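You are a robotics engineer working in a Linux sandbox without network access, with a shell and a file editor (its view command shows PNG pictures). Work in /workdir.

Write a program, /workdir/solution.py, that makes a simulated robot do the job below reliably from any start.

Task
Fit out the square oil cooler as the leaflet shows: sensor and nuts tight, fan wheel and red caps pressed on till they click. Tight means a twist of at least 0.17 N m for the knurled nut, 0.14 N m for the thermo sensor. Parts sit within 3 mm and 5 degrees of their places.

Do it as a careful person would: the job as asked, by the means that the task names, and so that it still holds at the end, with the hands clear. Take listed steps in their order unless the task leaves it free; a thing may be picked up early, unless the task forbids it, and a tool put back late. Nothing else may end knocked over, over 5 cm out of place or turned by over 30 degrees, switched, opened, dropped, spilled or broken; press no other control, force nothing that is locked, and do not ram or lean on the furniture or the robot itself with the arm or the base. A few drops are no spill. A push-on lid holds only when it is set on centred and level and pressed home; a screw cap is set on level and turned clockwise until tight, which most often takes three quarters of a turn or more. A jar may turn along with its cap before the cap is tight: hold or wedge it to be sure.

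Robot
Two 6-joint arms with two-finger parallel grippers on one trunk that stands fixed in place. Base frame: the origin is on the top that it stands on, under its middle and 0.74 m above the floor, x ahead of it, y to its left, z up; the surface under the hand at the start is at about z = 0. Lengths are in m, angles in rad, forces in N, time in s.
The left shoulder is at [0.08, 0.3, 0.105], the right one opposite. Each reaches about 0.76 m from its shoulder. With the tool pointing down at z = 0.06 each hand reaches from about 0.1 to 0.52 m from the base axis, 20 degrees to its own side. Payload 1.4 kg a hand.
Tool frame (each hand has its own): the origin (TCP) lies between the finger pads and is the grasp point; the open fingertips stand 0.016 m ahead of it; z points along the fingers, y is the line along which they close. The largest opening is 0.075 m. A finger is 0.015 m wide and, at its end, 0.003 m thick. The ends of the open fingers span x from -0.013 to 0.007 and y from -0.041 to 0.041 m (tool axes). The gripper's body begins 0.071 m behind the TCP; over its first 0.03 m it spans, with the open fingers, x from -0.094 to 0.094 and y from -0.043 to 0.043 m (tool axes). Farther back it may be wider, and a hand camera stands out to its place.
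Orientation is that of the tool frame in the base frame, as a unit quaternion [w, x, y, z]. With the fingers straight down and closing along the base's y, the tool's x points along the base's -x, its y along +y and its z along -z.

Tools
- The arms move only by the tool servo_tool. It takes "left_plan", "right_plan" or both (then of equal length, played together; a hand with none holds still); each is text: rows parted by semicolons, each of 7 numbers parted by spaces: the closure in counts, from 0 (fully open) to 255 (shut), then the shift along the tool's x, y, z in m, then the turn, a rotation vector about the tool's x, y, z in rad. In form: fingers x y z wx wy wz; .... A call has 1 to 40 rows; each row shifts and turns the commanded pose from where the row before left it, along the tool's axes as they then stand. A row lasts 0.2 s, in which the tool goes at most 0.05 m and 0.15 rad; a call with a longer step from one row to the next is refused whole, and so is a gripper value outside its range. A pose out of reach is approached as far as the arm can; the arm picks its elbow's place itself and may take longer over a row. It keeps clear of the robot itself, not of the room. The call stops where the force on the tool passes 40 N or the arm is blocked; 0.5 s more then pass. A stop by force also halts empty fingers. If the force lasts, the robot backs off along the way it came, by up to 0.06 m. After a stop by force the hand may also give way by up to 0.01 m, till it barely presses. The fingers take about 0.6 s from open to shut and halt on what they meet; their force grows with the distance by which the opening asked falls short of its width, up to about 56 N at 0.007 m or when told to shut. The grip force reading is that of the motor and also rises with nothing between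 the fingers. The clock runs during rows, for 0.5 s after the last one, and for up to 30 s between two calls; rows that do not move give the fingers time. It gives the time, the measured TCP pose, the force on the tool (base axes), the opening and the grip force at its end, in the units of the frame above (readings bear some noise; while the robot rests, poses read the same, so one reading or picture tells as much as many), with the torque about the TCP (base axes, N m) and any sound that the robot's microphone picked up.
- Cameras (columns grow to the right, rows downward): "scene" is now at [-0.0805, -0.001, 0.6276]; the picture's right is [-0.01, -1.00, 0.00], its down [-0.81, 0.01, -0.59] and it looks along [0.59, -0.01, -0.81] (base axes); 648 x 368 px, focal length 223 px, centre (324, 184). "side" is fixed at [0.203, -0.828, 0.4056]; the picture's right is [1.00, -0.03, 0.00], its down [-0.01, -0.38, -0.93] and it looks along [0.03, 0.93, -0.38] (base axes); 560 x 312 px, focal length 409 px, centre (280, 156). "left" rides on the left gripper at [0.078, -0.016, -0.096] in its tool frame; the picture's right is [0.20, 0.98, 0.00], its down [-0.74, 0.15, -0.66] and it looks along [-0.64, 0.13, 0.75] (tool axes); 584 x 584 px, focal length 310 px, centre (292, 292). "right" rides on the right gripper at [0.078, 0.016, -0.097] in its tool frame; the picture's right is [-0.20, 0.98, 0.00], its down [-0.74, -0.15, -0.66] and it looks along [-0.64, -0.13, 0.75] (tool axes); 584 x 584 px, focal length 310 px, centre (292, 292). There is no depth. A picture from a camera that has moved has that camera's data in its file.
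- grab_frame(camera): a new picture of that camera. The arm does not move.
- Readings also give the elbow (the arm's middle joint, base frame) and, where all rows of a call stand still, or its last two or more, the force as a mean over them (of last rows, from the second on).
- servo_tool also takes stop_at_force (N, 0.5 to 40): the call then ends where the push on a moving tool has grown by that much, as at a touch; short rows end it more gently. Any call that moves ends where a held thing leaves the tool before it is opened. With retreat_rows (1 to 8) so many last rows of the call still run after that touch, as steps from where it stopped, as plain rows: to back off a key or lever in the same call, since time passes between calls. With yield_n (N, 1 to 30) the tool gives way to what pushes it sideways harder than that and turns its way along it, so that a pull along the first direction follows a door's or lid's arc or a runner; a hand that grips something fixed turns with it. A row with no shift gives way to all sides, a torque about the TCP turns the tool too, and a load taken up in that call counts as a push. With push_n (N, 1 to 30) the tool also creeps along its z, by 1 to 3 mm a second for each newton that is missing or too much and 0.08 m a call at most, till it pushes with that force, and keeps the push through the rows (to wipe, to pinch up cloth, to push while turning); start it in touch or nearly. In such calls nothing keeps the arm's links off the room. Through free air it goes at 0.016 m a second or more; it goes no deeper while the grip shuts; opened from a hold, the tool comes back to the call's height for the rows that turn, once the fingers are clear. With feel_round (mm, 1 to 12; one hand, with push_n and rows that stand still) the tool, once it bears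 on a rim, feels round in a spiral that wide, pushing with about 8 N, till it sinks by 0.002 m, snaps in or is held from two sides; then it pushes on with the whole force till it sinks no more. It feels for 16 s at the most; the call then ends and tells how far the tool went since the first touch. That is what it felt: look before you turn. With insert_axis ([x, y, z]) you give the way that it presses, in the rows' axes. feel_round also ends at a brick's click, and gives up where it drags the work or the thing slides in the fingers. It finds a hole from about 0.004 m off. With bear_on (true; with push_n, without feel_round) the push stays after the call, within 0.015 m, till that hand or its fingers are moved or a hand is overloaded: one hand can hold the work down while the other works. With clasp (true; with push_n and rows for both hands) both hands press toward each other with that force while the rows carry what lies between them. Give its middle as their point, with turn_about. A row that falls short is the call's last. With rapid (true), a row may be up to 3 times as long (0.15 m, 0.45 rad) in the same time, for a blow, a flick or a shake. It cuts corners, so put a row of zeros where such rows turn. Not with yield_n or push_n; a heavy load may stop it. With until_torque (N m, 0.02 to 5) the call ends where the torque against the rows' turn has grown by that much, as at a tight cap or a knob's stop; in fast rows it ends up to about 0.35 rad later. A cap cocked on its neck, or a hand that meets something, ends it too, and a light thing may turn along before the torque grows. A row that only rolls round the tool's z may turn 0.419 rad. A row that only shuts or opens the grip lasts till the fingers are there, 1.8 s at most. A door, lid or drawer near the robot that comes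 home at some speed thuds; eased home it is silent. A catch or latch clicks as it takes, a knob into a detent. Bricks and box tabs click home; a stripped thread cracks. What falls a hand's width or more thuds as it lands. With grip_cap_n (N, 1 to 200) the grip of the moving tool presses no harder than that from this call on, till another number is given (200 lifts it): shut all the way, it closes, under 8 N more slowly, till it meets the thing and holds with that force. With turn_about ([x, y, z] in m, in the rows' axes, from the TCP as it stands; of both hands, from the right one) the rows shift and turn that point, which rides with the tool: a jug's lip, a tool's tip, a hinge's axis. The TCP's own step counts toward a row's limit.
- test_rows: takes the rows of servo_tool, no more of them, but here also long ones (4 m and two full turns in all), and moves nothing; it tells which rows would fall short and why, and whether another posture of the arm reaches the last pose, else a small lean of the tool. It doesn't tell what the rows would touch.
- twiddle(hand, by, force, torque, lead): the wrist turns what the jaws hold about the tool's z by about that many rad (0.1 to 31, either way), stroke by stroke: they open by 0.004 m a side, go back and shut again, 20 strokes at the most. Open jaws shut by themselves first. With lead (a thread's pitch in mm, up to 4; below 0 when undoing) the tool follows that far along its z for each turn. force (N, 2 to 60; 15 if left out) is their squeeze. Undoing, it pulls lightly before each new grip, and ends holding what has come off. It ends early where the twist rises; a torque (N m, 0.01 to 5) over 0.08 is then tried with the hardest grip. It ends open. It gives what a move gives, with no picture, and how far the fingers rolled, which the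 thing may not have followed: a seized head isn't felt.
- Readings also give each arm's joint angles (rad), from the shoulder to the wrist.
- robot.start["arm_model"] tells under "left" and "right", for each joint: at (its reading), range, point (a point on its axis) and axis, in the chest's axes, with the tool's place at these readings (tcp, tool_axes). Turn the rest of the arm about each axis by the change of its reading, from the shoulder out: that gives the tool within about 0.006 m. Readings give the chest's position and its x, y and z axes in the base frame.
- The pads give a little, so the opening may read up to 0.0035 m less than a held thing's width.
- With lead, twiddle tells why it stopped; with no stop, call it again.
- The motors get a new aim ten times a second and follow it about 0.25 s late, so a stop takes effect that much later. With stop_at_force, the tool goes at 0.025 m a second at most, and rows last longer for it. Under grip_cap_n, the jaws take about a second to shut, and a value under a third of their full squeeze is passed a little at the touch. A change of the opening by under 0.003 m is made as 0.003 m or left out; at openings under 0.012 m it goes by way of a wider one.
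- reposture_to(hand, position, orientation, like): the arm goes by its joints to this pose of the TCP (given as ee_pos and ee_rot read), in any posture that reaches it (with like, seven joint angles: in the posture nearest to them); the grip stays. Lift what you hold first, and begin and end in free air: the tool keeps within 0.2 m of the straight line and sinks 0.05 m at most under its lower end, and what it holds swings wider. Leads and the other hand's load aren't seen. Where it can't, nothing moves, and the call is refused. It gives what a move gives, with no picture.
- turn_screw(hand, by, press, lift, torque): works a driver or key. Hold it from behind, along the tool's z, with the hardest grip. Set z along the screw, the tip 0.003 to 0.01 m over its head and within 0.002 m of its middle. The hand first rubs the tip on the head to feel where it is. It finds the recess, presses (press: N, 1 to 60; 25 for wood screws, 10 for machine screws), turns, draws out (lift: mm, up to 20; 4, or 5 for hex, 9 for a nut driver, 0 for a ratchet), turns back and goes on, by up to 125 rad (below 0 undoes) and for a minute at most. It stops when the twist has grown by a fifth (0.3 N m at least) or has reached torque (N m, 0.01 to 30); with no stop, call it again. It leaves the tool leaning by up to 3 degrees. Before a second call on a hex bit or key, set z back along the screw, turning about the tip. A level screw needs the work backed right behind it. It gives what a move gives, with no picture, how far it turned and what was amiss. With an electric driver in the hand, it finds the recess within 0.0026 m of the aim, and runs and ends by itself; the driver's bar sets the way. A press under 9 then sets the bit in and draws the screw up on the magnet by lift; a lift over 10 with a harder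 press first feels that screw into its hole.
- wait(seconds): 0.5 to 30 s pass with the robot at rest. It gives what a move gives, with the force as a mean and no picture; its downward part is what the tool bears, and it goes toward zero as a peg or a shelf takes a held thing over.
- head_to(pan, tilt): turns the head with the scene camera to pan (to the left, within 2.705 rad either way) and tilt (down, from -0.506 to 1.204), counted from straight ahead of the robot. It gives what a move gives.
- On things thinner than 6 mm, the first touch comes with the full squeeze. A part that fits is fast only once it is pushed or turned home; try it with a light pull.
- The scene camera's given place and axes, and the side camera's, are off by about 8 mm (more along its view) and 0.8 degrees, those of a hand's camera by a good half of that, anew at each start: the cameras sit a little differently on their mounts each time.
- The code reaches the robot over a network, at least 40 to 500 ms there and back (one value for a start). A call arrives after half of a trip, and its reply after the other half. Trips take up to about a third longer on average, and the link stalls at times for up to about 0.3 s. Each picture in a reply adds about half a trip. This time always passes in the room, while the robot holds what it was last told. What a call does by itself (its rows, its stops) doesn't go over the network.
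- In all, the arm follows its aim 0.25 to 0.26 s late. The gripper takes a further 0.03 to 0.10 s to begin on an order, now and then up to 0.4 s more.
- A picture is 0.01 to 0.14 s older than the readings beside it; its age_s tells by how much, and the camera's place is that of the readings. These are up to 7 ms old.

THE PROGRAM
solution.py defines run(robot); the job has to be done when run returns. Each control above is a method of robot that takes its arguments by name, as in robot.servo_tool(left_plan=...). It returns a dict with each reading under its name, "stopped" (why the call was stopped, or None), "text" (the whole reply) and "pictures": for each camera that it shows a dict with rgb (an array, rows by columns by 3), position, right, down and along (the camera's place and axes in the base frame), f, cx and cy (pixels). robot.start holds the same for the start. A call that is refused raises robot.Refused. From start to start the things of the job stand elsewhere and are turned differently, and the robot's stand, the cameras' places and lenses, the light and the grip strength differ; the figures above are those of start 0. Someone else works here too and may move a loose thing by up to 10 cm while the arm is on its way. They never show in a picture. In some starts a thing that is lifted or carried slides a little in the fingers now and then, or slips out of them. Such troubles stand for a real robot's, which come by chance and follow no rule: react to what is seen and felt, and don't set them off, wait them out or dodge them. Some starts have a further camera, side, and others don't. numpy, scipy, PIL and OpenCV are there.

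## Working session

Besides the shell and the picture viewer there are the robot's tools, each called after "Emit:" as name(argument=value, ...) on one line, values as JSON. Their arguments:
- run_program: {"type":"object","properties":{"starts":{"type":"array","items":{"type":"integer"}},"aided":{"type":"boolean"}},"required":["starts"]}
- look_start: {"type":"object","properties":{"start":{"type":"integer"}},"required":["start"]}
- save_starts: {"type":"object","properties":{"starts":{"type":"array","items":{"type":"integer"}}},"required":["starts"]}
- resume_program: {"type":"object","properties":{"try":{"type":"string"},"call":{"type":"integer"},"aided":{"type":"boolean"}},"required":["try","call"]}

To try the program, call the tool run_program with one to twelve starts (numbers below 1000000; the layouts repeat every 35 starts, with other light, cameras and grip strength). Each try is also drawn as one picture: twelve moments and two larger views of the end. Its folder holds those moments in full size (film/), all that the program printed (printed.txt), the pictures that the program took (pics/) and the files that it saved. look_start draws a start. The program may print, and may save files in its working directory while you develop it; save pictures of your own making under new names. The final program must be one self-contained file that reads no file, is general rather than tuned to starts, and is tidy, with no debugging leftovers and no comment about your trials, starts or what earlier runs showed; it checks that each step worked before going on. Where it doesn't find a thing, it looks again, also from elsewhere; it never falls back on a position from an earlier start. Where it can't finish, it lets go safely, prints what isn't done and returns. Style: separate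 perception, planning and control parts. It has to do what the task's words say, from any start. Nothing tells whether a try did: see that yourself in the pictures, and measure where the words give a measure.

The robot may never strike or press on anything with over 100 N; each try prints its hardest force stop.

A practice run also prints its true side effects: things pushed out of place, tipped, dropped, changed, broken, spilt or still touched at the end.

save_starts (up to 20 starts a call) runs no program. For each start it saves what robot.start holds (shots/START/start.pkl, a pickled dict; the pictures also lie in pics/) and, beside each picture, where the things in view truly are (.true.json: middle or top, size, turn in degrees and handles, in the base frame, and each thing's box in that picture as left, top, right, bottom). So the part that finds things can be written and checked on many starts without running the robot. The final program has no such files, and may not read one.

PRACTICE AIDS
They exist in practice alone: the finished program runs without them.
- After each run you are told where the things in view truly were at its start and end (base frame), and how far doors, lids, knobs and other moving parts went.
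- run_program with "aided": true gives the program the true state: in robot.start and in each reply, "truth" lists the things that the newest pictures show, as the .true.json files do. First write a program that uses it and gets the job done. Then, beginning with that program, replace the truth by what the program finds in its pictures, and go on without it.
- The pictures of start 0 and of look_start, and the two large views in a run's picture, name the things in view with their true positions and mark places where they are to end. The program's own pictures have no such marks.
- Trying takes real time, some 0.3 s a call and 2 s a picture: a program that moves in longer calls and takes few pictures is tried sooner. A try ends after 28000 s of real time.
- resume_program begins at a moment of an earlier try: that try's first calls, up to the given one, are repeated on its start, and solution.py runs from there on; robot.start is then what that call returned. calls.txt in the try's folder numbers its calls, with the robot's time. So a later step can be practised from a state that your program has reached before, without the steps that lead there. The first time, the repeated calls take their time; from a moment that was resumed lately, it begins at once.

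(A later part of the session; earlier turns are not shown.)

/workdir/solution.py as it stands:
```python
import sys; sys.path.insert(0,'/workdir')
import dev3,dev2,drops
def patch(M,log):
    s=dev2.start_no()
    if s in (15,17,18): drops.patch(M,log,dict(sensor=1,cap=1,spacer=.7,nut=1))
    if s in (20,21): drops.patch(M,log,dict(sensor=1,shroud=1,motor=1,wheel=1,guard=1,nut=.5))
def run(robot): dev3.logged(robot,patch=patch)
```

```bash
cd /workdir && cat lib.py dev2.py dev3.py drops.py fset.py
```

```text
import glob,pickle,sys,os
exec(compile(''.join(open(f).read() for f in sorted(glob.glob('/workdir/src/*.py'))),'/workdir/all.py','exec'))
open('/workdir/all.py','w').write(''.join(open(f).read() for f in sorted(glob.glob('/workdir/src/*.py'))))
from mont import mont
np.set_printoptions(precision=2,suppress=True,linewidth=190)
def draw(pic,items,scale=2,gamma=.75,crop=None):
    im=((pic.rgb[...,::-1]/255.)**gamma*255).astype('u1')
    im=cv2.resize(im,None,fx=scale,fy=scale,interpolation=cv2.INTER_CUBIC)
    for k,it in enumerate(items):
        o=Outline(pic,*it)
        for p in o.pixels: cv2.circle(im,tuple(int(v) for v in np.round(((p+.5)*scale-.5)*8)),7,[(0,255,0),(255,0,255),(255,255,0),(0,0,255)][k%4],-1,cv2.LINE_AA,3)
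    if crop is not None:
        x,y,r=[int(v*scale) for v in crop];im=np.pad(im,((r,r),(r,r),(0,0)))[max(y,0):y+2*r,max(x,0):x+2*r]
    return im
def fit_dims(make,d,views,free,widths=(2.5,1.5,1.0,.8,.8),sig=3.,verbose=True):
    """views: dicts with pic, guess, cov, covers, (twist); make(d,view)->solids ; d in mm"""
    d=dict(d);d0=dict(d)
    for w in widths:
        H=np.eye(len(free))/sig**2;g=np.array([d0[k]-d[k] for k in free])/sig**2
        for v in views:
            S=make(d,v)
            f=settle_outline(v['pic'],S,v['guess'],v['cov'],v['covers'],v.get('twist',np.zeros(6)),(w,));v['fit']=f
            tw=v['twist']=to_twist(inverse(v['guess'])@f.frame)
            o=Outline(v['pic'],S,f.frame,v['covers'])
            if len(o)<8: continue
            off,wt=o.edges(int(2.5*w+2));b=wt*np.exp(-.5*(off/w)**2);tot=b.sum(1);want=(b*off).sum(1)/(tot+1e-9);tr=tot/(tot+.25)
            v['res']=(o.stroke,b.max(1),want)
            tr=tr/(.3*w*w*(1+np.bincount(o.stroke,tr)[o.stroke]/8))
            eye=inverse(f.frame)[:3,3];Jd=[]
            for k in free:
                for eps in(1e-3,-1e-3):
                    P=np.vstack([s[0] for so in make({**d,k:d[k]+eps},v) for s in so.strokes(eye)])
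                    if len(P)==len(o.shown):break
                Jd.append(((v['pic'].project(apply(f.frame,P[o.shown]))-o.pixels)*o.inward).sum(1)/eps)
            Jd=np.array(Jd).T;Jp=o.slope;K=np.linalg.inv(v['cov'])
            A=(Jp.T*tr)@Jp+K;B=(Jp.T*tr)@Jd;gp=(Jp.T*tr)@want-K@tw
            H+=(Jd.T*tr)@Jd-B.T@np.linalg.solve(A,B);g+=(Jd.T*tr)@want-B.T@np.linalg.solve(A,gp)
        for k,s in zip(free,np.linalg.solve(H,g)): d[k]+=s
        if verbose: print(w,'support',round(np.mean([v['fit'].support for v in views]),3))
    print(', '.join(f'{k}={d[k]:.2f}' for k in free));print(np.sqrt(np.diag(np.linalg.inv(H))))
    st,b,wn=[np.concatenate([v['res'][i] for v in views if 'res' in v]) for i in range(3)]
    print(' '.join(f'{i}:{b[st==i].mean():.2f}/{(b*wn)[st==i].sum()/(b[st==i].sum()+1e-9):.1f}' for i in np.unique(st)))
    return d
def V(*a): return np.array(a,float)*MM

def joint_twists(side, angles):
    return np.array([adjoint(frame)[:, 3 + axis] for frame, axis in zip(link_frames(side, angles), AXES)]).T
"""development harness: logging robot wrapper, truth seeding"""
import sys,pickle,re,os,time,json,glob
sys.path.insert(0,'/workdir')
import lib
from lib import *
NAMES={'square oil cooler':COOLER,**{k.name:k for k in PARTS+CLUTTER}}
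class Log:
    def __init__(s,robot):
        s.robot=robot;s.start=robot.start;s.f=open('out.txt','w');s.n=0;s.views=[];s.scene=None;s.truth=robot.start.get('truth');s.t0=time.time();s.arms={};s.last=robot.start;s.calls=[]
    def say(s,*a): print(*a,file=s.f,flush=True)
    def __getattr__(s,name):
        def call(**k):
            r=getattr(s.robot,name)(**k);s.n+=1
            if r.get('truth'): s.truth=r['truth']
            s.calls.append((s.n,name,k,{a:b for a,b in r.items() if a not in('pictures','truth')},{h:a.aim for h,a in s.arms.items()}))
            if name=='grab_frame' and 'heard' in r['text']: s.say('HEARD',r['text'])
            if name=='grab_frame': s.say(f'#{s.n} pic {k["camera"]} view',len(s.views));s.pic=r['pictures'][k['camera']];s.reply={a:b for a,b in {**getattr(s,'last'),**r}.items() if a not in('pictures','truth')};return r
            s.last=r;h=k.get('hand') or ('right' if 'right_plan' in k else 'left')
            known=('time','left_','right_','chest','head','left joints','right joints','stops so')
            extra=[l for l in r['text'].split('\n') if not l.startswith(known)]
            o={a:(round(b,3) if isinstance(b,float) else b) for a,b in k.items() if not a.endswith('plan') and a!='hand'}
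            s.say(f'#{s.n} t{r["time"]:.0f}',h[0],name[:5],k.get(h+'_plan','').count(';')+1,o or '','p',np.round(np.array(r[h+'_ee_pos'])*1e3,1),'F',r[h+'_wrist_force'],r[h+'_ft_torque'],'w',round(r[h+'_width']*1e3,1),r[h+'_grip_force'],extra or '')
            return r
        return call
    def save(s): pickle.dump(s.calls,open('calls.pkl','wb'));pickle.dump(s.start,open('start.pkl','wb'));pickle.dump(s.views,open('views.pkl','wb'));print('calls',s.n,'views',len(s.views),'real s',round(time.time()-s.t0))
def fmt(T):
    return '(%.1f %.1f %.1f | tilt %.1f %.1f yaw %.1f)'%(*T[:3,3]/MM,T[0,2]/DEG,T[1,2]/DEG,yaw_of(T)/DEG)
def true_of(log,thing,place=None):
    place=thing.place if place is None else place
    c=[t for t in log.truth or [] if NAMES.get(t['name']) is thing.kind]
    if not c: return None
    return min(c,key=lambda t:norm(np.array(t['centre'])-place))
def tfmt(t): return t and 'true %s z%s tilt %s yaw %s'%(np.array(t['centre'][:2])*1e3,np.array(t['foot_top_z'])*1e3,t['tilt'],t['yaw'])
def hook(log,M=lib):
    if not hasattr(M,'_orig'): M._orig=(M.Scene.look,M.View.match,M.View.locate)
    look,match,locate=M._orig
    def look2(self,name):
        v=look(self,name)
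        v.rec=dict(reply=log.reply,n=log.n,name=name,pic=log.pic,cam=v.camera.frame(),fits=[],truth=log.truth,hands={h:(H.posture,H.width,H.frame()) for h,H in self.hands.items()},things=[(t.kind.name,t.frame()) for t in self.things if t.known]);log.views.append(v.rec);return v
    def match2(self,thing,*a,**k):
        g=thing.frame(self.camera);d=thing.doubt(self.camera);f=match(self,thing,*a,**k);self.last=f
        if hasattr(self,'rec'): self.rec['fits'].append(dict(kind=thing.kind.name,guess=g,cov=d,frame=f.frame,support=f.support,share=f.share,held=isinstance(thing.parent,M.Hand),tool=inverse(self.camera.local),others=[(t.kind.name,t.frame(self.camera)) for t in self.scene.things if t.known and t is not thing]))
        return f
    def locate2(self,thing,*a,**k):
        self.last=None;g=thing.frame(self.camera);ok=locate(self,thing,*a,**k);f=self.last
        if f is not None and f.share>0: log.say('    %s %s sup %.2f share %.2f sur %.1f d%s'%(thing.kind.name,'ok' if ok else 'NO',f.support,f.share,f.surprise,np.round(to_twist(inverse(g)@thing.frame(self.camera))[:3]/MM,1)),fmt(thing.frame()),tfmt(true_of(log,thing)) or '')
        if hasattr(self,'rec'): self.rec['cam']=self.camera.frame()
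        return ok
    M.Scene.look,M.View.match,M.View.locate=look2,match2,locate2
def start_no(): return int(re.search(r'start(\d+)',os.getcwd()).group(1))
YL=dict(enumerate(np.array([55,55,65,75,55,65,60,75,65,75,65,65,65,70,60,65,55,65,55,75,55,55,60,65,55,65,95,70,75,75,75,60,60,65,65])/100))
def seed(scene,s):
    T={}
    for f in glob.glob(f'/workdir/shots/{s%35}/pics/*.true.json'):
        for t in json.load(open(f))['things']: T[(t['name'],tuple(t['centre']))]=t
    for t in T.values():
        k=NAMES.get(t['name'])
        if k: [x for x in scene.all(k) if not x.known][0].put(scene.base,upright(*t['centre'][:2],0,(t['yaw']+13*(k is WHEEL))*DEG),flat_spread(1*MM,1*DEG if k.folds else 1e-4))
    y=YL.get(s%35,.55)
    scene.all(BENCH)[0].put(scene.base,upright(-.05*(s%35 in(14,27)),y),flat_spread(0,0))
    for l,(x,dy) in zip(scene.all(LEAFLET),json.load(open('/workdir/leaf.json'))[str(s%35)]): l.put(scene.base,upright(x,y+dy),flat_spread(0,0))
def begin(robot,seeded=True):
    log=Log(robot);hook(log);scene=Scene(log);arms={h:Arm(log,scene,h) for h in BASES}
    if seeded: seed(scene,start_no())
    for h,H in scene.hands.items(): log.say('calib',h,scene.calibrate(H,Picture(robot.start['pictures'][h])))
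    return log,scene,arms
"""runs the program (src/*.py) with logging"""
from dev2 import *
import builtins
def logged(robot,M=lib,patch=None):
    log=Log(robot);log.Refused=robot.Refused;hook(log,M)
    def wrap_(cls,name,desc):
        f=getattr(cls,name)
        def g(self,*a,**k):
            log.say(name.upper(),desc(self,*a,**k));return f(self,*a,**k)
        setattr(cls,name,g)
    J=M.Job;ini=J.__init__
    def init(self,r): ini(self,r);log.arms={a.side:a for a in self.arms.values()};log.job=self
    J.__init__=init
    wrap_(J,'take',lambda s,t,seat:t.kind.name+' '+fmt(t.frame())+' real %d cpu %d'%(time.time()-log.t0,time.process_time()))
    wrap_(J,'search',lambda s,ts,*a:[t.kind.name for t in ts if not t.known][:3])
    wrap_(J,'leave_on_seat',lambda s,arm,seat,t:fmt(seat.offset(arm.load)))
    sl=M.Arm.slack
    def slack(s,p): r=sl(s,p);log.say('SLACK %.1f'%(r/MM));return r
    M.Arm.slack=slack
    wrap_(J,'press',lambda s,seat:seat.kind.name)
    pl=M.MovePlanner.plan
    def plan(self,*a,**k):
        t=time.process_time();m=pl(self,*a,**k);log.say('PLAN',m.hand.side,'score %.2f lean %.0f'%(m.score,180-tilt_of(m.grip)/DEG),'seat' if m.seat.entry else 'RELAY',np.round(m.seat.place*1e3),'cpu %.1f'%(time.process_time()-t));return m
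    M.MovePlanner.plan=plan
    ps=M.plan_swing
    def ps2(*a):
        w=ps(*a);log.say('SWING',w.hand.side,'lean %.0f arc %.0f'%(w.lean/DEG,(w.first-w.last)/DEG));return w
    M.plan_swing=ps2
    gl=M.Arm.glide
    def glide(self,*a,**k):
        r=gl(self,*a,**k);log.say('   lag',np.round(self.lag()*1e3,1));return r
    M.Arm.glide=glide
    ds=M.Finder.discover
    def discover(self,*a,**k):
        b=set(self.scene.known());r=ds(self,*a,**k)
        for t in self.scene.known():
            if t not in b: log.say('    FOUND',t.kind.name,fmt(t.frame()),tfmt(true_of(log,t)))
        return r
    M.Finder.discover=discover
    ff=M.FallFinder.find
    def find(self):
        t=time.process_time();ff(self);x=self.thing;log.say('    FALLFIND',x.kind.name,*([fmt(x.frame()),np.round(x.middle*1e3),'T%.0f'%(tilt_of(x.frame())/DEG),x.glimpsed] if x.known else ['none']),tfmt(true_of(log,x)),'cpu %.1f'%(time.process_time()-t))
    M.FallFinder.find=find
    def pr(*a): log.say('PRINT',*a);builtins.print(*a)
    M.print=pr
    if patch: patch(M,log)
    try: M.run(log)
    finally: log.save()
"""dev only: opens the fingers in mid-carry once for each seat, to practise the recovery"""
import numpy as np,dev2
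def patch(M,log,kinds=None,tight=False,seed=0):
    rng=np.random.default_rng(dev2.start_no()+seed);did=set();J=M.Job
    if not tight:
        def tighten(self,seat): seat.done=True
        J.tighten=tighten
    sd=J.set_down
    def set_down(self,move):
        seat=next(s for s in self.seats if not s.done);arm=self.arms[move.hand]
        if seat not in did:
            did.add(seat)
            if rng.uniform()<kinds.get(seat.kind.name.split()[1],0):
                goal=arm.posture_for(M.raised(move.seat.frame()@move.attitude,move.seat.entry+M.HOVER)@M.inverse(arm.load.local))
                play=arm.play
                def cut(**k):
                    del arm.play
                    rows=arm.rows;n=min(len(rows)-1,int(rng.integers(2,14)))
                    for _,t in reversed(rows[n+1:]): arm.aim=arm.aim@M.inverse(M.from_twist(t))
                    c=int(255*(1-(arm.hand.width+.008)/.075));arm.rows=rows[:n]+[(c,rows[n][1])]
                    log.say('DROP',seat.kind.name,'row',n,'of',len(rows));play(**k);arm.wanted=arm.hand.posture;arm.shut(20)
                arm.play=cut;arm.travel(goal)
        sd(self,move)
    J.set_down=set_down
    ps=J.persist
    def persist(self,step,*a):
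        ok=ps(self,step,*a)
        if not ok and a and a[0].kind.radius<.02:
            seat=a[0];log.say('GAVE UP',seat.kind.name);print('GAVE UP',seat.kind.name)
            if not ps(self,self.clear_away): return False
            seat.done=True
            if not seat.thing:
                l=self.scene.loose(seat.kind);t=([x for x in l if x.fallen] or l)[0]
                if t.known: t.pass_to(self.scene.bench)
                else: t.parent=self.scene.bench
            return True
        return ok
    J.persist=persist
"""collects test cases for the fall finder -> fset.pkl"""
from dev2 import *
import collections
rng=np.random.default_rng(0);cases=[]
for s in (15,17,18,21,9):
    V=pickle.load(open(f'runs/020_start{s}/views.pkl','rb'));G=collections.defaultdict(list);gauge=np.zeros(3)
    for i,v in enumerate(V):
        if v['name']=='scene' or i<8: continue
        d=[np.r_[np.array(t['centre'][:2])-T[:2,3],0] for n,T in v['things'] for t in v['truth'] if n=='oil cooler' and 'oil cooler' in t['name']]
        gauge=d[0] if d else gauge;v['gauge']=gauge;v['id']=f'{s}:{i}';v['s']=s;P=Picture(v['pic']);q,w,F=v['hands'][v['name']]
        held=any(f['held'] for f in v['fits']);v['fits']=None
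        if w>.034 and not held: G['any',int(F[2,3]>.12),0].append((0,v,None))
        for t in v['truth']:
            k=NAMES.get(t['name'])
            if k not in (NUT,CAP,SPACER,SENSOR,MOTOR): continue
            c=np.array(t['centre'])-gauge;p=apply(inverse(v['cam']),c)
            if held and norm(c-apply(F,PINCH))<.025: continue
            if c[2]>.03 and t['tilt']<20 and not(k is NUT and c[2]<.06): continue
            if p[2]>0 and norm(p)<.36 and P.contains(P.project(p),45) and not hidden([(gripper_blocks(w),F)],c[None],v['cam'][:3,3])[0]:
                G[k.name,round(t['tilt']/45),tuple(np.round(c/.04)) if t['tilt']>20 or c[2]>.03 else 0].append((norm(p),v,t))
    for key,l in G.items():
        l.sort(key=lambda x:x[0]);n=7 if key[0]=='any' else 3
        for j in np.unique(np.linspace(0,len(l)-1,n).astype(int)): cases.append(l[j])
pickle.dump(cases,open('fset.pkl','wb'))
print(collections.Counter((t and t['name'],t and round(t['tilt']/45)) for _,_,t in cases))
```

```bash
cd /workdir && python3 -c "import lib" && cp solution.py stub_drops.py && cp all.py solution.py && python3 lint.py && cp -r src src_021
```

```text
unused globals ['run']
unknown attrs ['Refused', 'default_rng', 'equations', 'grab_frame', 'groupby', 'head_to', 'product', 'query_pairs', 'servo_tool', 'start', 'wait']
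unused attrs []
unused in strokes {'eye'}
unused in hides {'eye', 'points'}
unused in hides {'eye', 'points'}
unused in hides {'eye', 'points'}
unused in strokes {'eye'}
long [959, 1117, 1413, 1563, 1651, 1784] lines 2362
```

Emit:
run_program(starts=[57,58,59,60,65,66,67,68,69,50,51,54])

```text
start 57: the program ran to its end; ended at 1352 s after 635 calls; force stops 0; side effects: none; picture: runs/021_start57/film.png
truly, at the start (base frame, m): square oil cooler middle [0.284, 0.122, 0.069], turned -83.0 degrees; fan shroud middle [0.253, 0.447, 0.03], turned 179.0 degrees; fan motor middle [0.457, 0.278, 0.02], turned -122.0 degrees; fan guard middle [0.22, -0.184, 0.009], turned 14.0 degrees; rubber spacer middle [0.536, -0.229, 0.006], turned -130.0 degrees; rubber spacer middle [0.483, -0.156, 0.006], turned 53.0 degrees; rubber spacer middle [0.465, -0.266, 0.006], turned -109.0 degrees; rubber spacer middle [0.39, -0.094, 0.006], turned -76.0 degrees; fan wheel middle [0.46, 0.486, 0.012], turned 96.0 degrees; knurled nut middle [0.436, 0.152, 0.008], turned 116.0 degrees; knurled nut middle [0.449, 0.005, 0.008], turned 42.0 degrees; knurled nut middle [0.609, -0.22, 0.008], turned 120.0 degrees; knurled nut middle [0.581, -0.153, 0.008], turned 152.0 degrees; port cap middle [0.418, 0.348, 0.008], turned 139.0 degrees; port cap middle [0.395, -0.207, 0.008], turned -94.0 degrees; thermo sensor middle [0.473, -0.1, 0.018], turned 179.0 degrees
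truly, at the end (base frame, m): square oil cooler middle [0.284, 0.122, 0.069], turned -83.0 degrees; fan shroud middle [0.284, 0.121, 0.087], turned 97.0 degrees; fan motor middle [0.284, 0.121, 0.081], turned -156.0 degrees; fan guard middle [0.284, 0.122, 0.125], turned 7.0 degrees; rubber spacer middle [0.364, 0.058, 0.051], turned -22.0 degrees; rubber spacer middle [0.348, 0.201, 0.051], turned 171.0 degrees; rubber spacer middle [0.222, 0.042, 0.051], turned -71.0 degrees; rubber spacer middle [0.205, 0.185, 0.051], turned -59.0 degrees; fan wheel middle [0.284, 0.121, 0.101], turned 28.0 degrees; knurled nut middle [0.205, 0.185, 0.129], turned 58.0 degrees; knurled nut middle [0.348, 0.202, 0.129], turned -7.0 degrees; knurled nut middle [0.364, 0.059, 0.129], turned 127.0 degrees; knurled nut middle [0.221, 0.042, 0.129], turned 91.0 degrees; port cap middle [0.231, 0.23, 0.059], turned 106.0 degrees; port cap middle [0.258, 0.004, 0.059], turned -65.0 degrees; thermo sensor middle [0.337, 0.013, 0.065], turned 175.0 degrees
Setback: the port cap does not lie as it seemed to.
Setback: the knurled nut does not lie as it seemed to.
The oil cooler is fitted out.

start 58: the program ran to its end; ended at 1382 s after 644 calls; force stops 0; side effects: none; picture: runs/021_start58/film.png
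truly, at the start (base frame, m): square oil cooler middle [0.298, 0.18, 0.069], turned -88.0 degrees; fan shroud middle [0.176, 0.46, 0.03], turned -82.0 degrees; fan motor middle [0.476, 0.343, 0.02], turned -9.0 degrees; fan guard middle [0.231, -0.066, 0.009], turned -91.0 degrees; rubber spacer middle [0.603, -0.07, 0.006], turned -133.0 degrees; rubber spacer middle [0.437, -0.143, 0.006], turned 91.0 degrees; rubber spacer middle [0.43, -0.034, 0.006], turned -162.0 degrees; rubber spacer middle [0.343, -0.177, 0.006], turned -152.0 degrees; fan wheel middle [0.556, 0.526, 0.012], turned -112.0 degrees; knurled nut middle [0.445, 0.266, 0.008], turned -121.0 degrees; knurled nut middle [0.467, -0.089, 0.008], turned 152.0 degrees; knurled nut middle [0.431, 0.023, 0.008], turned -4.0 degrees; knurled nut middle [0.548, -0.122, 0.008], turned 163.0 degrees; port cap middle [0.47, 0.203, 0.008], turned 12.0 degrees; port cap middle [0.48, 0.131, 0.008], turned 65.0 degrees; thermo sensor middle [0.375, -0.038, 0.018], turned 107.0 degrees
truly, at the end (base frame, m): square oil cooler middle [0.299, 0.18, 0.069], turned -88.0 degrees; fan shroud middle [0.298, 0.179, 0.087], turned -88.0 degrees; fan motor middle [0.297, 0.179, 0.081], turned -47.0 degrees; fan guard middle [0.299, 0.181, 0.125], turned -88.0 degrees; rubber spacer middle [0.374, 0.111, 0.051], turned -101.0 degrees; rubber spacer middle [0.369, 0.255, 0.051], turned 139.0 degrees; rubber spacer middle [0.224, 0.249, 0.051], turned -127.0 degrees; fan wheel middle [0.297, 0.18, 0.101], turned -172.0 degrees; knurled nut middle [0.224, 0.249, 0.129], turned 170.0 degrees; knurled nut middle [0.368, 0.255, 0.129], turned -142.0 degrees; knurled nut middle [0.23, 0.105, 0.129], turned -111.0 degrees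; knurled nut middle [0.373, 0.111, 0.129], turned -170.0 degrees; port cap middle [0.254, 0.292, 0.059], turned 13.0 degrees; port cap middle [0.263, 0.064, 0.059], turned 46.0 degrees; thermo sensor middle [0.343, 0.067, 0.065], turned 113.0 degrees; scrap tray middle [0.3, -0.31, 0.013], turned -90.0 degrees
The oil cooler is fitted out.

start 59: the program ran to its end; ended at 1344 s after 577 calls; force stops 0; side effects: none; picture: runs/021_start59/film.png
truly, at the start (base frame, m): square oil cooler middle [0.242, 0.057, 0.069], turned 99.0 degrees; fan shroud middle [0.234, 0.355, 0.03], turned -63.0 degrees; fan motor middle [0.466, 0.308, 0.02], turned -104.0 degrees; fan guard middle [0.26, -0.234, 0.009], turned 74.0 degrees; rubber spacer middle [0.481, 0.096, 0.006], turned -38.0 degrees; rubber spacer middle [0.446, 0.029, 0.006], turned -177.0 degrees; rubber spacer middle [0.432, -0.165, 0.006], turned 26.0 degrees; rubber spacer middle [0.533, -0.245, 0.006], turned 32.0 degrees; fan wheel middle [0.535, 0.479, 0.012], turned -100.0 degrees; knurled nut middle [0.425, -0.116, 0.008], turned 171.0 degrees; knurled nut middle [0.485, -0.108, 0.008], turned 62.0 degrees; knurled nut middle [0.579, -0.223, 0.008], turned 90.0 degrees; knurled nut middle [0.4, -0.265, 0.008], turned 50.0 degrees; port cap middle [0.423, -0.061, 0.008], turned -63.0 degrees; port cap middle [0.392, 0.191, 0.008], turned -41.0 degrees; thermo sensor middle [0.38, 0.025, 0.018], turned 37.0 degrees
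truly, at the end (base frame, m): square oil cooler middle [0.242, 0.058, 0.069], turned 98.0 degrees; fan shroud middle [0.242, 0.057, 0.087], turned -172.0 degrees; fan motor middle [0.242, 0.057, 0.081], turned -155.0 degrees; fan guard middle [0.242, 0.057, 0.125], turned 98.0 degrees; rubber spacer middle [0.16, 0.118, 0.051], turned -59.0 degrees; rubber spacer middle [0.303, 0.14, 0.051], turned -178.0 degrees; rubber spacer middle [0.182, -0.024, 0.051], turned 29.0 degrees; rubber spacer middle [0.324, -0.003, 0.051], turned 70.0 degrees; fan wheel middle [0.242, 0.058, 0.101], turned -175.0 degrees; knurled nut middle [0.16, 0.118, 0.129], turned 113.0 degrees; knurled nut middle [0.302, 0.139, 0.129], turned 68.0 degrees; knurled nut middle [0.324, -0.003, 0.129], turned 88.0 degrees; knurled nut middle [0.181, -0.024, 0.129], turned 75.0 degrees; port cap middle [0.298, -0.049, 0.059], turned -35.0 degrees; port cap middle [0.264, 0.176, 0.059], turned -63.0 degrees; thermo sensor middle [0.185, 0.165, 0.065], turned 50.0 degrees
The oil cooler is fitted out.

start 60: the program ran to its end; ended at 1344 s after 618 calls; force stops 0; side effects: none; picture: runs/021_start60/film.png
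truly, at the start (base frame, m): square oil cooler middle [0.315, 0.2, 0.069], turned -92.0 degrees; fan shroud middle [0.242, 0.459, 0.03], turned 87.0 degrees; fan motor middle [0.483, 0.339, 0.02], turned -63.0 degrees; fan guard middle [0.17, -0.107, 0.009], turned -92.0 degrees; rubber spacer middle [0.498, 0.241, 0.006], turned -7.0 degrees; rubber spacer middle [0.37, -0.153, 0.006], turned 157.0 degrees; rubber spacer middle [0.329, -0.095, 0.006], turned -150.0 degrees; rubber spacer middle [0.69, -0.136, 0.006], turned -127.0 degrees; fan wheel middle [0.431, 0.506, 0.012], turned -59.0 degrees; knurled nut middle [0.635, -0.079, 0.008], turned 122.0 degrees; knurled nut middle [0.461, 0.0, 0.008], turned 99.0 degrees; knurled nut middle [0.329, -0.036, 0.008], turned 127.0 degrees; knurled nut middle [0.523, -0.179, 0.008], turned 38.0 degrees; port cap middle [0.446, 0.17, 0.008], turned -167.0 degrees; port cap middle [0.504, 0.16, 0.008], turned -180.0 degrees; thermo sensor middle [0.496, 0.054, 0.018], turned -17.0 degrees
truly, at the end (base frame, m): square oil cooler middle [0.315, 0.2, 0.069], turned -92.0 degrees; fan shroud middle [0.315, 0.199, 0.087], turned -2.0 degrees; fan motor middle [0.314, 0.199, 0.081], turned -144.0 degrees; fan guard middle [0.315, 0.2, 0.125], turned -1.0 degrees; fan wheel middle [0.313, 0.199, 0.101], turned -105.0 degrees; knurled nut middle [0.385, 0.126, 0.129], turned 154.0 degrees; knurled nut middle [0.241, 0.13, 0.129], turned 35.0 degrees; knurled nut middle [0.245, 0.274, 0.129], turned 109.0 degrees; knurled nut middle [0.389, 0.27, 0.129], turned 124.0 degrees; port cap middle [0.278, 0.315, 0.059], turned -152.0 degrees; port cap middle [0.272, 0.087, 0.059], turned -101.0 degrees; thermo sensor middle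 [0.352, 0.085, 0.065], turned -71.0 degrees; scrap tray middle [0.3, -0.31, 0.013], turned -90.0 degrees; burnt insulator middle [0.42, -0.31, 0.016], turned 90.0 degrees; leaflet middle [0.599, -0.45, 0.133], turned -90.0 degrees; leaflet middle [0.636, 0.186, 0.133], turned -89.0 degrees
The oil cooler is fitted out.

start 65: the program ran to its end; ended at 1207 s after 585 calls; force stops 0; side effects: none; picture: runs/021_start65/film.png
truly, at the start (base frame, m): square oil cooler middle [0.262, 0.298, 0.069], turned 101.0 degrees; fan shroud middle [0.189, 0.584, 0.03], turned 145.0 degrees; fan motor middle [0.498, 0.451, 0.02], turned -108.0 degrees; fan guard middle [0.268, -0.039, 0.009], turned 172.0 degrees; rubber spacer middle [0.473, 0.06, 0.006], turned 8.0 degrees; rubber spacer middle [0.571, -0.022, 0.006], turned 46.0 degrees; rubber spacer middle [0.507, 0.23, 0.006], turned -59.0 degrees; rubber spacer middle [0.509, 0.184, 0.006], turned 148.0 degrees; fan wheel middle [0.578, 0.656, 0.012], turned 114.0 degrees; knurled nut middle [0.245, 0.101, 0.008], turned -179.0 degrees; knurled nut middle [0.416, 0.459, 0.008], turned 15.0 degrees; knurled nut middle [0.395, 0.004, 0.008], turned 68.0 degrees; knurled nut middle [0.443, 0.01, 0.008], turned 131.0 degrees; port cap middle [0.411, 0.132, 0.008], turned -15.0 degrees; port cap middle [0.453, 0.385, 0.008], turned -164.0 degrees; thermo sensor middle [0.454, 0.247, 0.018], turned -115.0 degrees
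truly, at the end (base frame, m): square oil cooler middle [0.263, 0.298, 0.069], turned 101.0 degrees; fan shroud middle [0.263, 0.298, 0.087], turned 102.0 degrees; fan motor middle [0.262, 0.298, 0.081], turned -105.0 degrees; fan guard middle [0.262, 0.297, 0.125], turned -169.0 degrees; rubber spacer middle [0.319, 0.383, 0.051], turned 60.0 degrees; rubber spacer middle [0.347, 0.242, 0.051], turned 165.0 degrees; rubber spacer middle [0.178, 0.355, 0.051], turned 66.0 degrees; rubber spacer middle [0.206, 0.214, 0.051], turned -165.0 degrees; fan wheel middle [0.263, 0.298, 0.101], turned 83.0 degrees; knurled nut middle [0.178, 0.355, 0.129], turned -146.0 degrees; knurled nut middle [0.206, 0.213, 0.129], turned -89.0 degrees; knurled nut middle [0.319, 0.383, 0.129], turned 82.0 degrees; knurled nut middle [0.347, 0.241, 0.129], turned 123.0 degrees; port cap middle [0.28, 0.417, 0.06], turned 46.0 degrees; port cap middle [0.324, 0.194, 0.059], turned 157.0 degrees; thermo sensor middle [0.201, 0.402, 0.065], turned -49.0 degrees
Setback: the arm would go no farther.
The oil cooler is fitted out.

start 66: the program ran to its end; ended at 1462 s after 696 calls; force stops 0; side effects: none; picture: runs/021_start66/film.png
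truly, at the start (base frame, m): square oil cooler middle [0.227, 0.149, 0.069], turned -95.0 degrees; fan shroud middle [0.269, 0.459, 0.03], turned -175.0 degrees; fan motor middle [0.479, 0.367, 0.02], turned 62.0 degrees; fan guard middle [0.305, -0.105, 0.009], turned -98.0 degrees; rubber spacer middle [0.436, -0.112, 0.006], turned -82.0 degrees; rubber spacer middle [0.475, -0.202, 0.006], turned 80.0 degrees; rubber spacer middle [0.366, -0.278, 0.006], turned -70.0 degrees; rubber spacer middle [0.532, -0.248, 0.006], turned 100.0 degrees; fan wheel middle [0.533, 0.492, 0.012], turned 94.0 degrees; knurled nut middle [0.539, -0.202, 0.008], turned -111.0 degrees; knurled nut middle [0.48, -0.059, 0.008], turned -37.0 degrees; knurled nut middle [0.207, -0.243, 0.008], turned 172.0 degrees; knurled nut middle [0.589, -0.169, 0.008], turned -43.0 degrees; port cap middle [0.399, 0.055, 0.008], turned 177.0 degrees; port cap middle [0.495, 0.185, 0.008], turned -161.0 degrees; thermo sensor middle [0.476, 0.131, 0.018], turned 153.0 degrees
truly, at the end (base frame, m): square oil cooler middle [0.227, 0.149, 0.069], turned -95.0 degrees; fan shroud middle [0.227, 0.149, 0.087], turned 85.0 degrees; fan motor middle [0.227, 0.149, 0.081], turned 7.0 degrees; fan guard middle [0.227, 0.149, 0.125], turned -95.0 degrees; rubber spacer middle [0.161, 0.226, 0.051], turned -40.0 degrees; rubber spacer middle [0.149, 0.083, 0.051], turned 145.0 degrees; rubber spacer middle [0.293, 0.071, 0.051], turned 104.0 degrees; fan wheel middle [0.227, 0.148, 0.101], turned 26.0 degrees; knurled nut middle [0.305, 0.214, 0.129], turned -90.0 degrees; knurled nut middle [0.162, 0.226, 0.129], turned -69.0 degrees; knurled nut middle [0.149, 0.083, 0.129], turned -154.0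 degrees; knurled nut middle [0.293, 0.071, 0.129], turned -29.0 degrees; port cap middle [0.197, 0.266, 0.059], turned -160.0 degrees; port cap middle [0.178, 0.038, 0.059], turned -156.0 degrees; thermo sensor middle [0.257, 0.032, 0.065], turned 156.0 degrees; scrap tray middle [0.3, -0.36, 0.013], turned -90.0 degrees
Setback: the arm would go no farther.
Setback: the knurled nut slipped out of the fingers.
Setback: the knurled nut does not lie as it seemed to.
Setback: the knurled nut does not lie as it seemed to.
Setback: the knurled nut needs another grip.
The oil cooler is fitted out.

start 67: the program ran to its end; ended at 944 s after 460 calls; force stops 0; side effects: none; picture: runs/021_start67/film.png
truly, at the start (base frame, m): square oil cooler middle [0.307, 0.143, 0.069], turned -90.0 degrees; fan shroud middle [0.238, 0.392, 0.03], turned 6.0 degrees; fan motor middle [0.459, 0.242, 0.02], turned -133.0 degrees; fan guard middle [0.185, -0.122, 0.009], turned -99.0 degrees; rubber spacer middle [0.503, -0.192, 0.006], turned -156.0 degrees; rubber spacer middle [0.305, -0.143, 0.006], turned 6.0 degrees; rubber spacer middle [0.445, -0.089, 0.006], turned -176.0 degrees; rubber spacer middle [0.597, -0.181, 0.006], turned -174.0 degrees; fan wheel middle [0.468, 0.455, 0.012], turned 82.0 degrees; knurled nut middle [0.455, -0.212, 0.008], turned -159.0 degrees; knurled nut middle [0.357, -0.166, 0.008], turned 72.0 degrees; knurled nut middle [0.412, -0.257, 0.008], turned -4.0 degrees; knurled nut middle [0.502, -0.104, 0.008], turned 44.0 degrees; port cap middle [0.454, 0.097, 0.008], turned -99.0 degrees; port cap middle [0.495, 0.334, 0.008], turned -102.0 degrees; thermo sensor middle [0.476, 0.166, 0.018], turned 57.0 degrees
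truly, at the end (base frame, m): square oil cooler middle [0.308, 0.143, 0.069], turned -90.0 degrees; fan shroud middle [0.307, 0.143, 0.087], turned -90.0 degrees; fan motor middle [0.307, 0.143, 0.081], turned -143.0 degrees; fan guard middle [0.308, 0.144, 0.126], turned -90.0 degrees; rubber spacer middle [0.379, 0.216, 0.051], turned -34.0 degrees; rubber spacer middle [0.235, 0.215, 0.051], turned 48.0 degrees; rubber spacer middle [0.236, 0.071, 0.051], turned -105.0 degrees; rubber spacer middle [0.38, 0.072, 0.051], turned -84.0 degrees; fan wheel middle [0.307, 0.142, 0.101], turned 31.0 degrees; knurled nut middle [0.455, -0.212, 0.008], turned -159.0 degrees; knurled nut middle [0.155, -0.017, 0.012], turned 80.0 degrees; knurled nut middle [0.412, -0.257, 0.008], turned -4.0 degrees; knurled nut middle [0.502, -0.104, 0.008], turned 44.0 degrees; port cap middle [0.269, 0.029, 0.059], turned -119.0 degrees; port cap middle [0.267, 0.257, 0.059], turned -172.0 degrees; thermo sensor middle [0.349, 0.03, 0.065], turned 95.0 degrees
Setback: the oil cooler is not where it was.
Setback: the rubber spacer slipped out of the fingers.
Setback: the rubber spacer does not lie as it seemed to.
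Setback: the knurled nut slipped out of the fingers.
Setback: the knurled nut does not lie as it seemed to.
Setback: the knurled nut does not lie as it seemed to.
Setback: the knurled nut does not lie as it seemed to.
Setback: the knurled nut does not lie as it seemed to.
Setback: the knurled nut does not lie as it seemed to.
Setback: the knurled nut does not lie as it seemed to.
Not fitted: knurled nut, knurled nut, knurled nut, knurled nut

start 68: the program ran to its end; ended at 1409 s after 587 calls; force stops 0; side effects: none; picture: runs/021_start68/film.png
truly, at the start (base frame, m): square oil cooler middle [0.299, 0.22, 0.069], turned -9.0 degrees; fan shroud middle [0.294, 0.531, 0.03], turned 28.0 degrees; fan motor middle [0.301, 0.376, 0.02], turned -109.0 degrees; fan guard middle [0.194, -0.131, 0.009], turned -15.0 degrees; rubber spacer middle [0.417, 0.028, 0.006], turned 13.0 degrees; rubber spacer middle [0.192, 0.08, 0.006], turned -57.0 degrees; rubber spacer middle [0.353, 0.022, 0.006], turned -122.0 degrees; rubber spacer middle [0.483, 0.087, 0.006], turned 51.0 degrees; fan wheel middle [0.496, 0.472, 0.012], turned 89.0 degrees; knurled nut middle [0.35, 0.069, 0.008], turned -1.0 degrees; knurled nut middle [0.5, -0.162, 0.008], turned -121.0 degrees; knurled nut middle [0.25, 0.024, 0.008], turned 42.0 degrees; knurled nut middle [0.352, -0.036, 0.008], turned -86.0 degrees; port cap middle [0.48, 0.218, 0.008], turned -91.0 degrees; port cap middle [0.489, 0.355, 0.008], turned 55.0 degrees; thermo sensor middle [0.486, -0.04, 0.018], turned 161.0 degrees
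truly, at the end (base frame, m): square oil cooler middle [0.299, 0.22, 0.069], turned -9.0 degrees; fan shroud middle [0.299, 0.22, 0.087], turned -9.0 degrees; fan motor middle [0.299, 0.221, 0.081], turned -139.0 degrees; fan guard middle [0.299, 0.221, 0.125], turned -9.0 degrees; rubber spacer middle [0.382, 0.279, 0.051], turned 53.0 degrees; rubber spacer middle [0.239, 0.303, 0.051], turned 5.0 degrees; rubber spacer middle [0.216, 0.161, 0.051], turned -119.0 degrees; rubber spacer middle [0.359, 0.138, 0.051], turned 41.0 degrees; fan wheel middle [0.3, 0.22, 0.101], turned 52.0 degrees; knurled nut middle [0.216, 0.161, 0.129], turned -60.0 degrees; knurled nut middle [0.358, 0.137, 0.129], turned -91.0 degrees; knurled nut middle [0.24, 0.303, 0.129], turned 30.0 degrees; knurled nut middle [0.382, 0.279, 0.129], turned -97.0 degrees; port cap middle [0.18, 0.199, 0.059], turned -135.0 degrees; port cap middle [0.405, 0.162, 0.059], turned 23.0 degrees; thermo sensor middle [0.418, 0.241, 0.065], turned -99.0 degrees
Setback: the port cap does not lie as it seemed to.
The oil cooler is fitted out.

start 69: the program ran to its end; ended at 1705 s after 758 calls; force stops 0; side effects: none; picture: runs/021_start69/film.png
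truly, at the start (base frame, m): square oil cooler middle [0.261, 0.199, 0.069], turned -98.0 degrees; fan shroud middle [0.288, 0.508, 0.03], turned 58.0 degrees; fan motor middle [0.476, 0.159, 0.02], turned 160.0 degrees; fan guard middle [0.231, -0.063, 0.009], turned 79.0 degrees; rubber spacer middle [0.567, -0.129, 0.006], turned 9.0 degrees; rubber spacer middle [0.381, -0.056, 0.006], turned 27.0 degrees; rubber spacer middle [0.349, -0.21, 0.006], turned -145.0 degrees; rubber spacer middle [0.365, -0.004, 0.006], turned 14.0 degrees; fan wheel middle [0.565, 0.536, 0.012], turned -128.0 degrees; knurled nut middle [0.448, -0.121, 0.008], turned -8.0 degrees; knurled nut middle [0.639, -0.097, 0.008], turned -177.0 degrees; knurled nut middle [0.497, -0.072, 0.008], turned -20.0 degrees; knurled nut middle [0.456, 0.03, 0.008], turned -141.0 degrees; port cap middle [0.489, 0.239, 0.008], turned 122.0 degrees; port cap middle [0.413, 0.194, 0.008], turned -177.0 degrees; thermo sensor middle [0.497, -0.021, 0.018], turned 91.0 degrees
truly, at the end (base frame, m): square oil cooler middle [0.261, 0.199, 0.069], turned -98.0 degrees; fan shroud middle [0.262, 0.198, 0.087], turned -8.0 degrees; fan motor middle [0.261, 0.199, 0.081], turned -167.0 degrees; fan guard middle [0.261, 0.199, 0.125], turned 81.0 degrees; rubber spacer middle [0.322, 0.117, 0.051], turned 42.0 degrees; rubber spacer middle [0.18, 0.138, 0.051], turned 28.0 degrees; rubber spacer middle [0.343, 0.26, 0.051], turned -83.0 degrees; rubber spacer middle [0.201, 0.281, 0.051], turned 65.0 degrees; fan wheel middle [0.261, 0.199, 0.101], turned -163.0 degrees; knurled nut middle [0.18, 0.138, 0.129], turned 5.0 degrees; knurled nut middle [0.322, 0.118, 0.129], turned -120.0 degrees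; knurled nut middle [0.343, 0.26, 0.129], turned 50.0 degrees; knurled nut middle [0.2, 0.281, 0.129], turned -164.0 degrees; port cap middle [0.205, 0.092, 0.059], turned 141.0 degrees; port cap middle [0.238, 0.318, 0.059], turned -146.0 degrees; thermo sensor middle [0.285, 0.081, 0.065], turned 39.0 degrees
Setback: the thermo sensor does not lie as it seemed to.
Setback: the thermo sensor is not to be found.
Setback: the thermo sensor does not lie as it seemed to.
Setback: the oil cooler is not where it was.
Setback: the oil cooler is not where it was.
Setback: the rubber spacer does not lie as it seemed to.
The oil cooler is fitted out.

start 50: the simulator could not run this start; take another

start 51: the program ran to its end; ended at 1535 s after 652 calls; force stops 0; side effects: none; picture: runs/021_start51/film.png
truly, at the start (base frame, m): square oil cooler middle [0.308, 0.094, 0.069], turned -89.0 degrees; fan shroud middle [0.301, 0.399, 0.03], turned 42.0 degrees; fan motor middle [0.469, 0.276, 0.02], turned 144.0 degrees; fan guard middle [0.307, -0.158, 0.009], turned -93.0 degrees; rubber spacer middle [0.428, -0.282, 0.006], turned 131.0 degrees; rubber spacer middle [0.497, -0.108, 0.006], turned 115.0 degrees; rubber spacer middle [0.547, -0.148, 0.006], turned 95.0 degrees; rubber spacer middle [0.504, -0.275, 0.006], turned -177.0 degrees; fan wheel middle [0.519, 0.443, 0.012], turned -173.0 degrees; knurled nut middle [0.49, -0.221, 0.008], turned -59.0 degrees; knurled nut middle [0.462, -0.354, 0.008], turned 24.0 degrees; knurled nut middle [0.379, -0.28, 0.008], turned -20.0 degrees; knurled nut middle [0.451, 0.046, 0.008], turned -111.0 degrees; port cap middle [0.456, -0.028, 0.008], turned -149.0 degrees;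 port cap middle [0.441, -0.081, 0.008], turned 105.0 degrees; thermo sensor middle [0.477, 0.161, 0.018], turned -32.0 degrees
truly, at the end (base frame, m): square oil cooler middle [0.309, 0.094, 0.069], turned -89.0 degrees; fan shroud middle [0.309, 0.093, 0.087], turned 1.0 degrees; fan motor middle [0.309, 0.094, 0.081], turned 105.0 degrees; fan guard middle [0.308, 0.094, 0.125], turned -89.0 degrees; rubber spacer middle [0.38, 0.167, 0.051], turned -108.0 degrees; rubber spacer middle [0.235, 0.165, 0.051], turned 156.0 degrees; rubber spacer middle [0.238, 0.02, 0.051], turned 166.0 degrees; rubber spacer middle [0.382, 0.023, 0.051], turned -137.0 degrees; fan wheel middle [0.31, 0.094, 0.101], turned 126.0 degrees; knurled nut middle [0.38, 0.167, 0.129], turned -15.0 degrees; knurled nut middle [0.382, 0.023, 0.129], turned 23.0 degrees; knurled nut middle [0.238, 0.021, 0.129], turned -23.0 degrees; knurled nut middle [0.236, 0.165, 0.129], turned -151.0 degrees; port cap middle [0.267, 0.207, 0.059], turned 142.0 degrees; port cap middle [0.27, -0.021, 0.059], turned 117.0 degrees; thermo sensor middle [0.35, -0.02, 0.065], turned -9.0 degrees
Setback: the oil cooler is not where it was.
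The oil cooler is fitted out.

start 54: the program ran to its end; ended at 1319 s after 646 calls; force stops 1, the hardest at 40 N; side effects: none; picture: runs/021_start54/film.png
truly, at the start (base frame, m): square oil cooler middle [0.262, 0.325, 0.069], turned 104.0 degrees; fan shroud middle [0.286, 0.609, 0.03], turned -101.0 degrees; fan motor middle [0.461, 0.448, 0.02], turned -82.0 degrees; fan guard middle [0.203, -0.006, 0.009], turned 150.0 degrees; rubber spacer middle [0.342, 0.076, 0.006], turned 35.0 degrees; rubber spacer middle [0.466, 0.147, 0.006], turned 54.0 degrees; rubber spacer middle [0.394, -0.151, 0.006], turned 36.0 degrees; rubber spacer middle [0.485, -0.111, 0.006], turned 127.0 degrees; fan wheel middle [0.489, 0.631, 0.012], turned -145.0 degrees; knurled nut middle [0.341, 0.125, 0.008], turned -180.0 degrees; knurled nut middle [0.534, 0.025, 0.008], turned 73.0 degrees; knurled nut middle [0.357, -0.08, 0.008], turned 161.0 degrees; knurled nut middle [0.482, 0.075, 0.008], turned -161.0 degrees; port cap middle [0.461, 0.344, 0.008], turned -68.0 degrees; port cap middle [0.48, 0.27, 0.008], turned 33.0 degrees; thermo sensor middle [0.591, 0.022, 0.018], turned -140.0 degrees
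truly, at the end (base frame, m): square oil cooler middle [0.261, 0.326, 0.069], turned 104.0 degrees; fan shroud middle [0.262, 0.326, 0.087], turned -166.0 degrees; fan motor middle [0.262, 0.326, 0.081], turned -97.0 degrees; fan guard middle [0.262, 0.326, 0.125], turned -166.0 degrees; rubber spacer middle [0.173, 0.377, 0.051], turned 148.0 degrees; rubber spacer middle [0.209, 0.238, 0.051], turned 68.0 degrees; rubber spacer middle [0.349, 0.274, 0.051], turned 111.0 degrees; fan wheel middle [0.262, 0.327, 0.101], turned 179.0 degrees; knurled nut middle [0.174, 0.378, 0.129], turned 151.0 degrees; knurled nut middle [0.349, 0.274, 0.129], turned 135.0 degrees; knurled nut middle [0.313, 0.413, 0.129], turned -169.0 degrees; knurled nut middle [0.209, 0.238, 0.129], turned 143.0 degrees; port cap middle [0.272, 0.446, 0.059], turned -44.0 degrees; port cap middle [0.328, 0.225, 0.059], turned 87.0 degrees; thermo sensor middle [0.194, 0.426, 0.065], turned 4.0 degrees; scrap tray middle [0.3, -0.21, 0.013], turned -90.0 degrees
The oil cooler is fitted out.
```

```bash
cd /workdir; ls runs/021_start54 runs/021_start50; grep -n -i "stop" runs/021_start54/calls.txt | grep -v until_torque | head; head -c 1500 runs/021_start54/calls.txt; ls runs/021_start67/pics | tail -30
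```

```text
runs/021_start54:
calls.txt
film
film.png
pics
printed.txt
solution.py
1 0.2 s grab_frame
2 4.9 s grab_frame
3 7.2 s grab_frame
4 10.9 s servo_tool
5 13.1 s servo_tool
6 13.2 s grab_frame
7 17.6 s servo_tool
8 17.6 s grab_frame
9 28.8 s servo_tool
10 28.9 s grab_frame
11 30.6 s servo_tool
12 30.6 s grab_frame
13 33.0 s servo_tool
14 34.3 s servo_tool
15 35.7 s servo_tool
16 37.4 s servo_tool
17 40.8 s servo_tool
18 40.9 s grab_frame
19 43.5 s servo_tool
20 44.7 s servo_tool
21 45.5 s servo_tool
22 46.5 s servo_tool
23 47.9 s servo_tool
24 48.0 s grab_frame
25 53.1 s servo_tool
26 57.6 s servo_tool
27 57.7 s grab_frame
28 59.1 s servo_tool
29 59.2 s grab_frame
30 61.1 s servo_tool
31 62.1 s servo_tool
32 63.5 s servo_tool
33 65.2 s servo_tool
34 71.5 s servo_tool
35 71.6 s grab_frame
36 73.5 s servo_tool
37 74.7 s servo_tool
38 74.8 s grab_frame
39 76.7 s servo_tool
40 78.7 s servo_tool
41 79.5 s servo_tool
42 80.3 s servo_tool
43 81.2 s servo_tool
44 82.7 s servo_tool
45 84.2 s servo_tool
46 84.3 s grab_frame
47 85.9 s servo_tool
48 87.7 s servo_tool
49 91.1 s servo_tool
50 94.9 s servo_tool
51 99.1 s servo_tool
52 102.7 s servo_tool
53 106.9 s servo_tool
54 110.6 s servo_tool
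55 114.8 s servo_tool
56 118.4 s servo_tool
57 122.6 s servo_tool
58 126.2 s servo_tool
59 130.5 s servo_tool
60 137.0 s servo_tool
61 138.0 s servo_tool
62 138.1 s grab_frame
63 142.6 s servo_tool
64 143.9 s servo_tool
65 144.9 s servo_tool
66 149.8 s servo_tool
67 149.8 s grab_frame
68 155.5 s servo_tool
69 155.6 s grab_frame
70 157.0 s servo_tool
71 157.1 s grab_frame
7465_right.json
465_right.png
467_right.json
467_right.png
469_right.json
469_right.png
473_left.json
473_left.png
476_right.json
476_right.png
479_left.json
479_left.png
481_left.json
481_left.png
485_left.json
485_left.png
487_left.json
487_left.png
489_left.json
489_left.png
492_left.json
492_left.png
495_right.json
495_right.png
500_right.json
500_right.png
506_left.json
506_left.png
513_right.json
513_right.pngls: cannot access 'runs/021_start50': No such file or directory
```

```bash
cd /workdir && cat mont.py | head -40; ls runs/021_start67/pics/*.png | tail -28 | tr '\n' ' '
```

```text
import sys,cv2,numpy as np
def mont(files,cols=3,scale=1.0,rot=False,crop=None,out='v/a.png',label=True):
    ims=[]
    for f in files:
        im=cv2.imread(f) if isinstance(f,str) else f
        if crop: im=im[crop[1]:crop[3],crop[0]:crop[2]]
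        if rot: im=im[::-1,::-1]
        im=cv2.resize(np.ascontiguousarray(im),None,fx=scale,fy=scale,interpolation=cv2.INTER_CUBIC if scale>=1 else cv2.INTER_AREA)
        if label and isinstance(f,str): cv2.putText(im,f.split('/')[-1][:-4],(2,12),0,.45,(0,255,255),1)
        ims.append(im)
    h=max(i.shape[0] for i in ims);w=max(i.shape[1] for i in ims)
    ims=[np.pad(i,((0,h-i.shape[0]),(0,w-i.shape[1]),(0,0))) for i in ims]
    cols=min(cols,len(ims))
    while len(ims)%cols: ims.append(np.zeros_like(ims[0]))
    cv2.imwrite(out,np.vstack([np.hstack(ims[i:i+cols]) for i in range(0,len(ims),cols)]))
if __name__=='__main__':
    import argparse
    p=argparse.ArgumentParser();p.add_argument('f',nargs='+');p.add_argument('-c',type=int,default=3);p.add_argument('-s',type=float,default=1);p.add_argument('-r',action='store_true');p.add_argument('-k');p.add_argument('-o',default='v/a.png')
    a=p.parse_args();mont(a.f,a.c,a.s,a.r,[int(v) for v in a.k.split(',')] if a.k else None,a.o)
runs/021_start67/pics/410_left.png runs/021_start67/pics/414_left.png runs/021_start67/pics/421_left.png runs/021_start67/pics/424_right.png runs/021_start67/pics/426_right.png runs/021_start67/pics/432_right.png runs/021_start67/pics/439_right.png runs/021_start67/pics/442_left.png runs/021_start67/pics/444_left.png runs/021_start67/pics/453_left.png runs/021_start67/pics/455_left.png runs/021_start67/pics/459_right.png runs/021_start67/pics/463_right.png runs/021_start67/pics/465_right.png runs/021_start67/pics/467_right.png runs/021_start67/pics/469_right.png runs/021_start67/pics/473_left.png runs/021_start67/pics/476_right.png runs/021_start67/pics/479_left.png runs/021_start67/pics/481_left.png runs/021_start67/pics/485_left.png runs/021_start67/pics/487_left.png runs/021_start67/pics/489_left.png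 runs/021_start67/pics/492_left.png runs/021_start67/pics/495_right.png runs/021_start67/pics/500_right.png runs/021_start67/pics/506_left.png runs/021_start67/pics/513_right.png 
```

```bash
cd /workdir && python3 mont.py $(ls runs/021_start67/pics/*.png | tail -25 | head -24) -c 6 -s 0.5 -r
```

```text
(no output)
```

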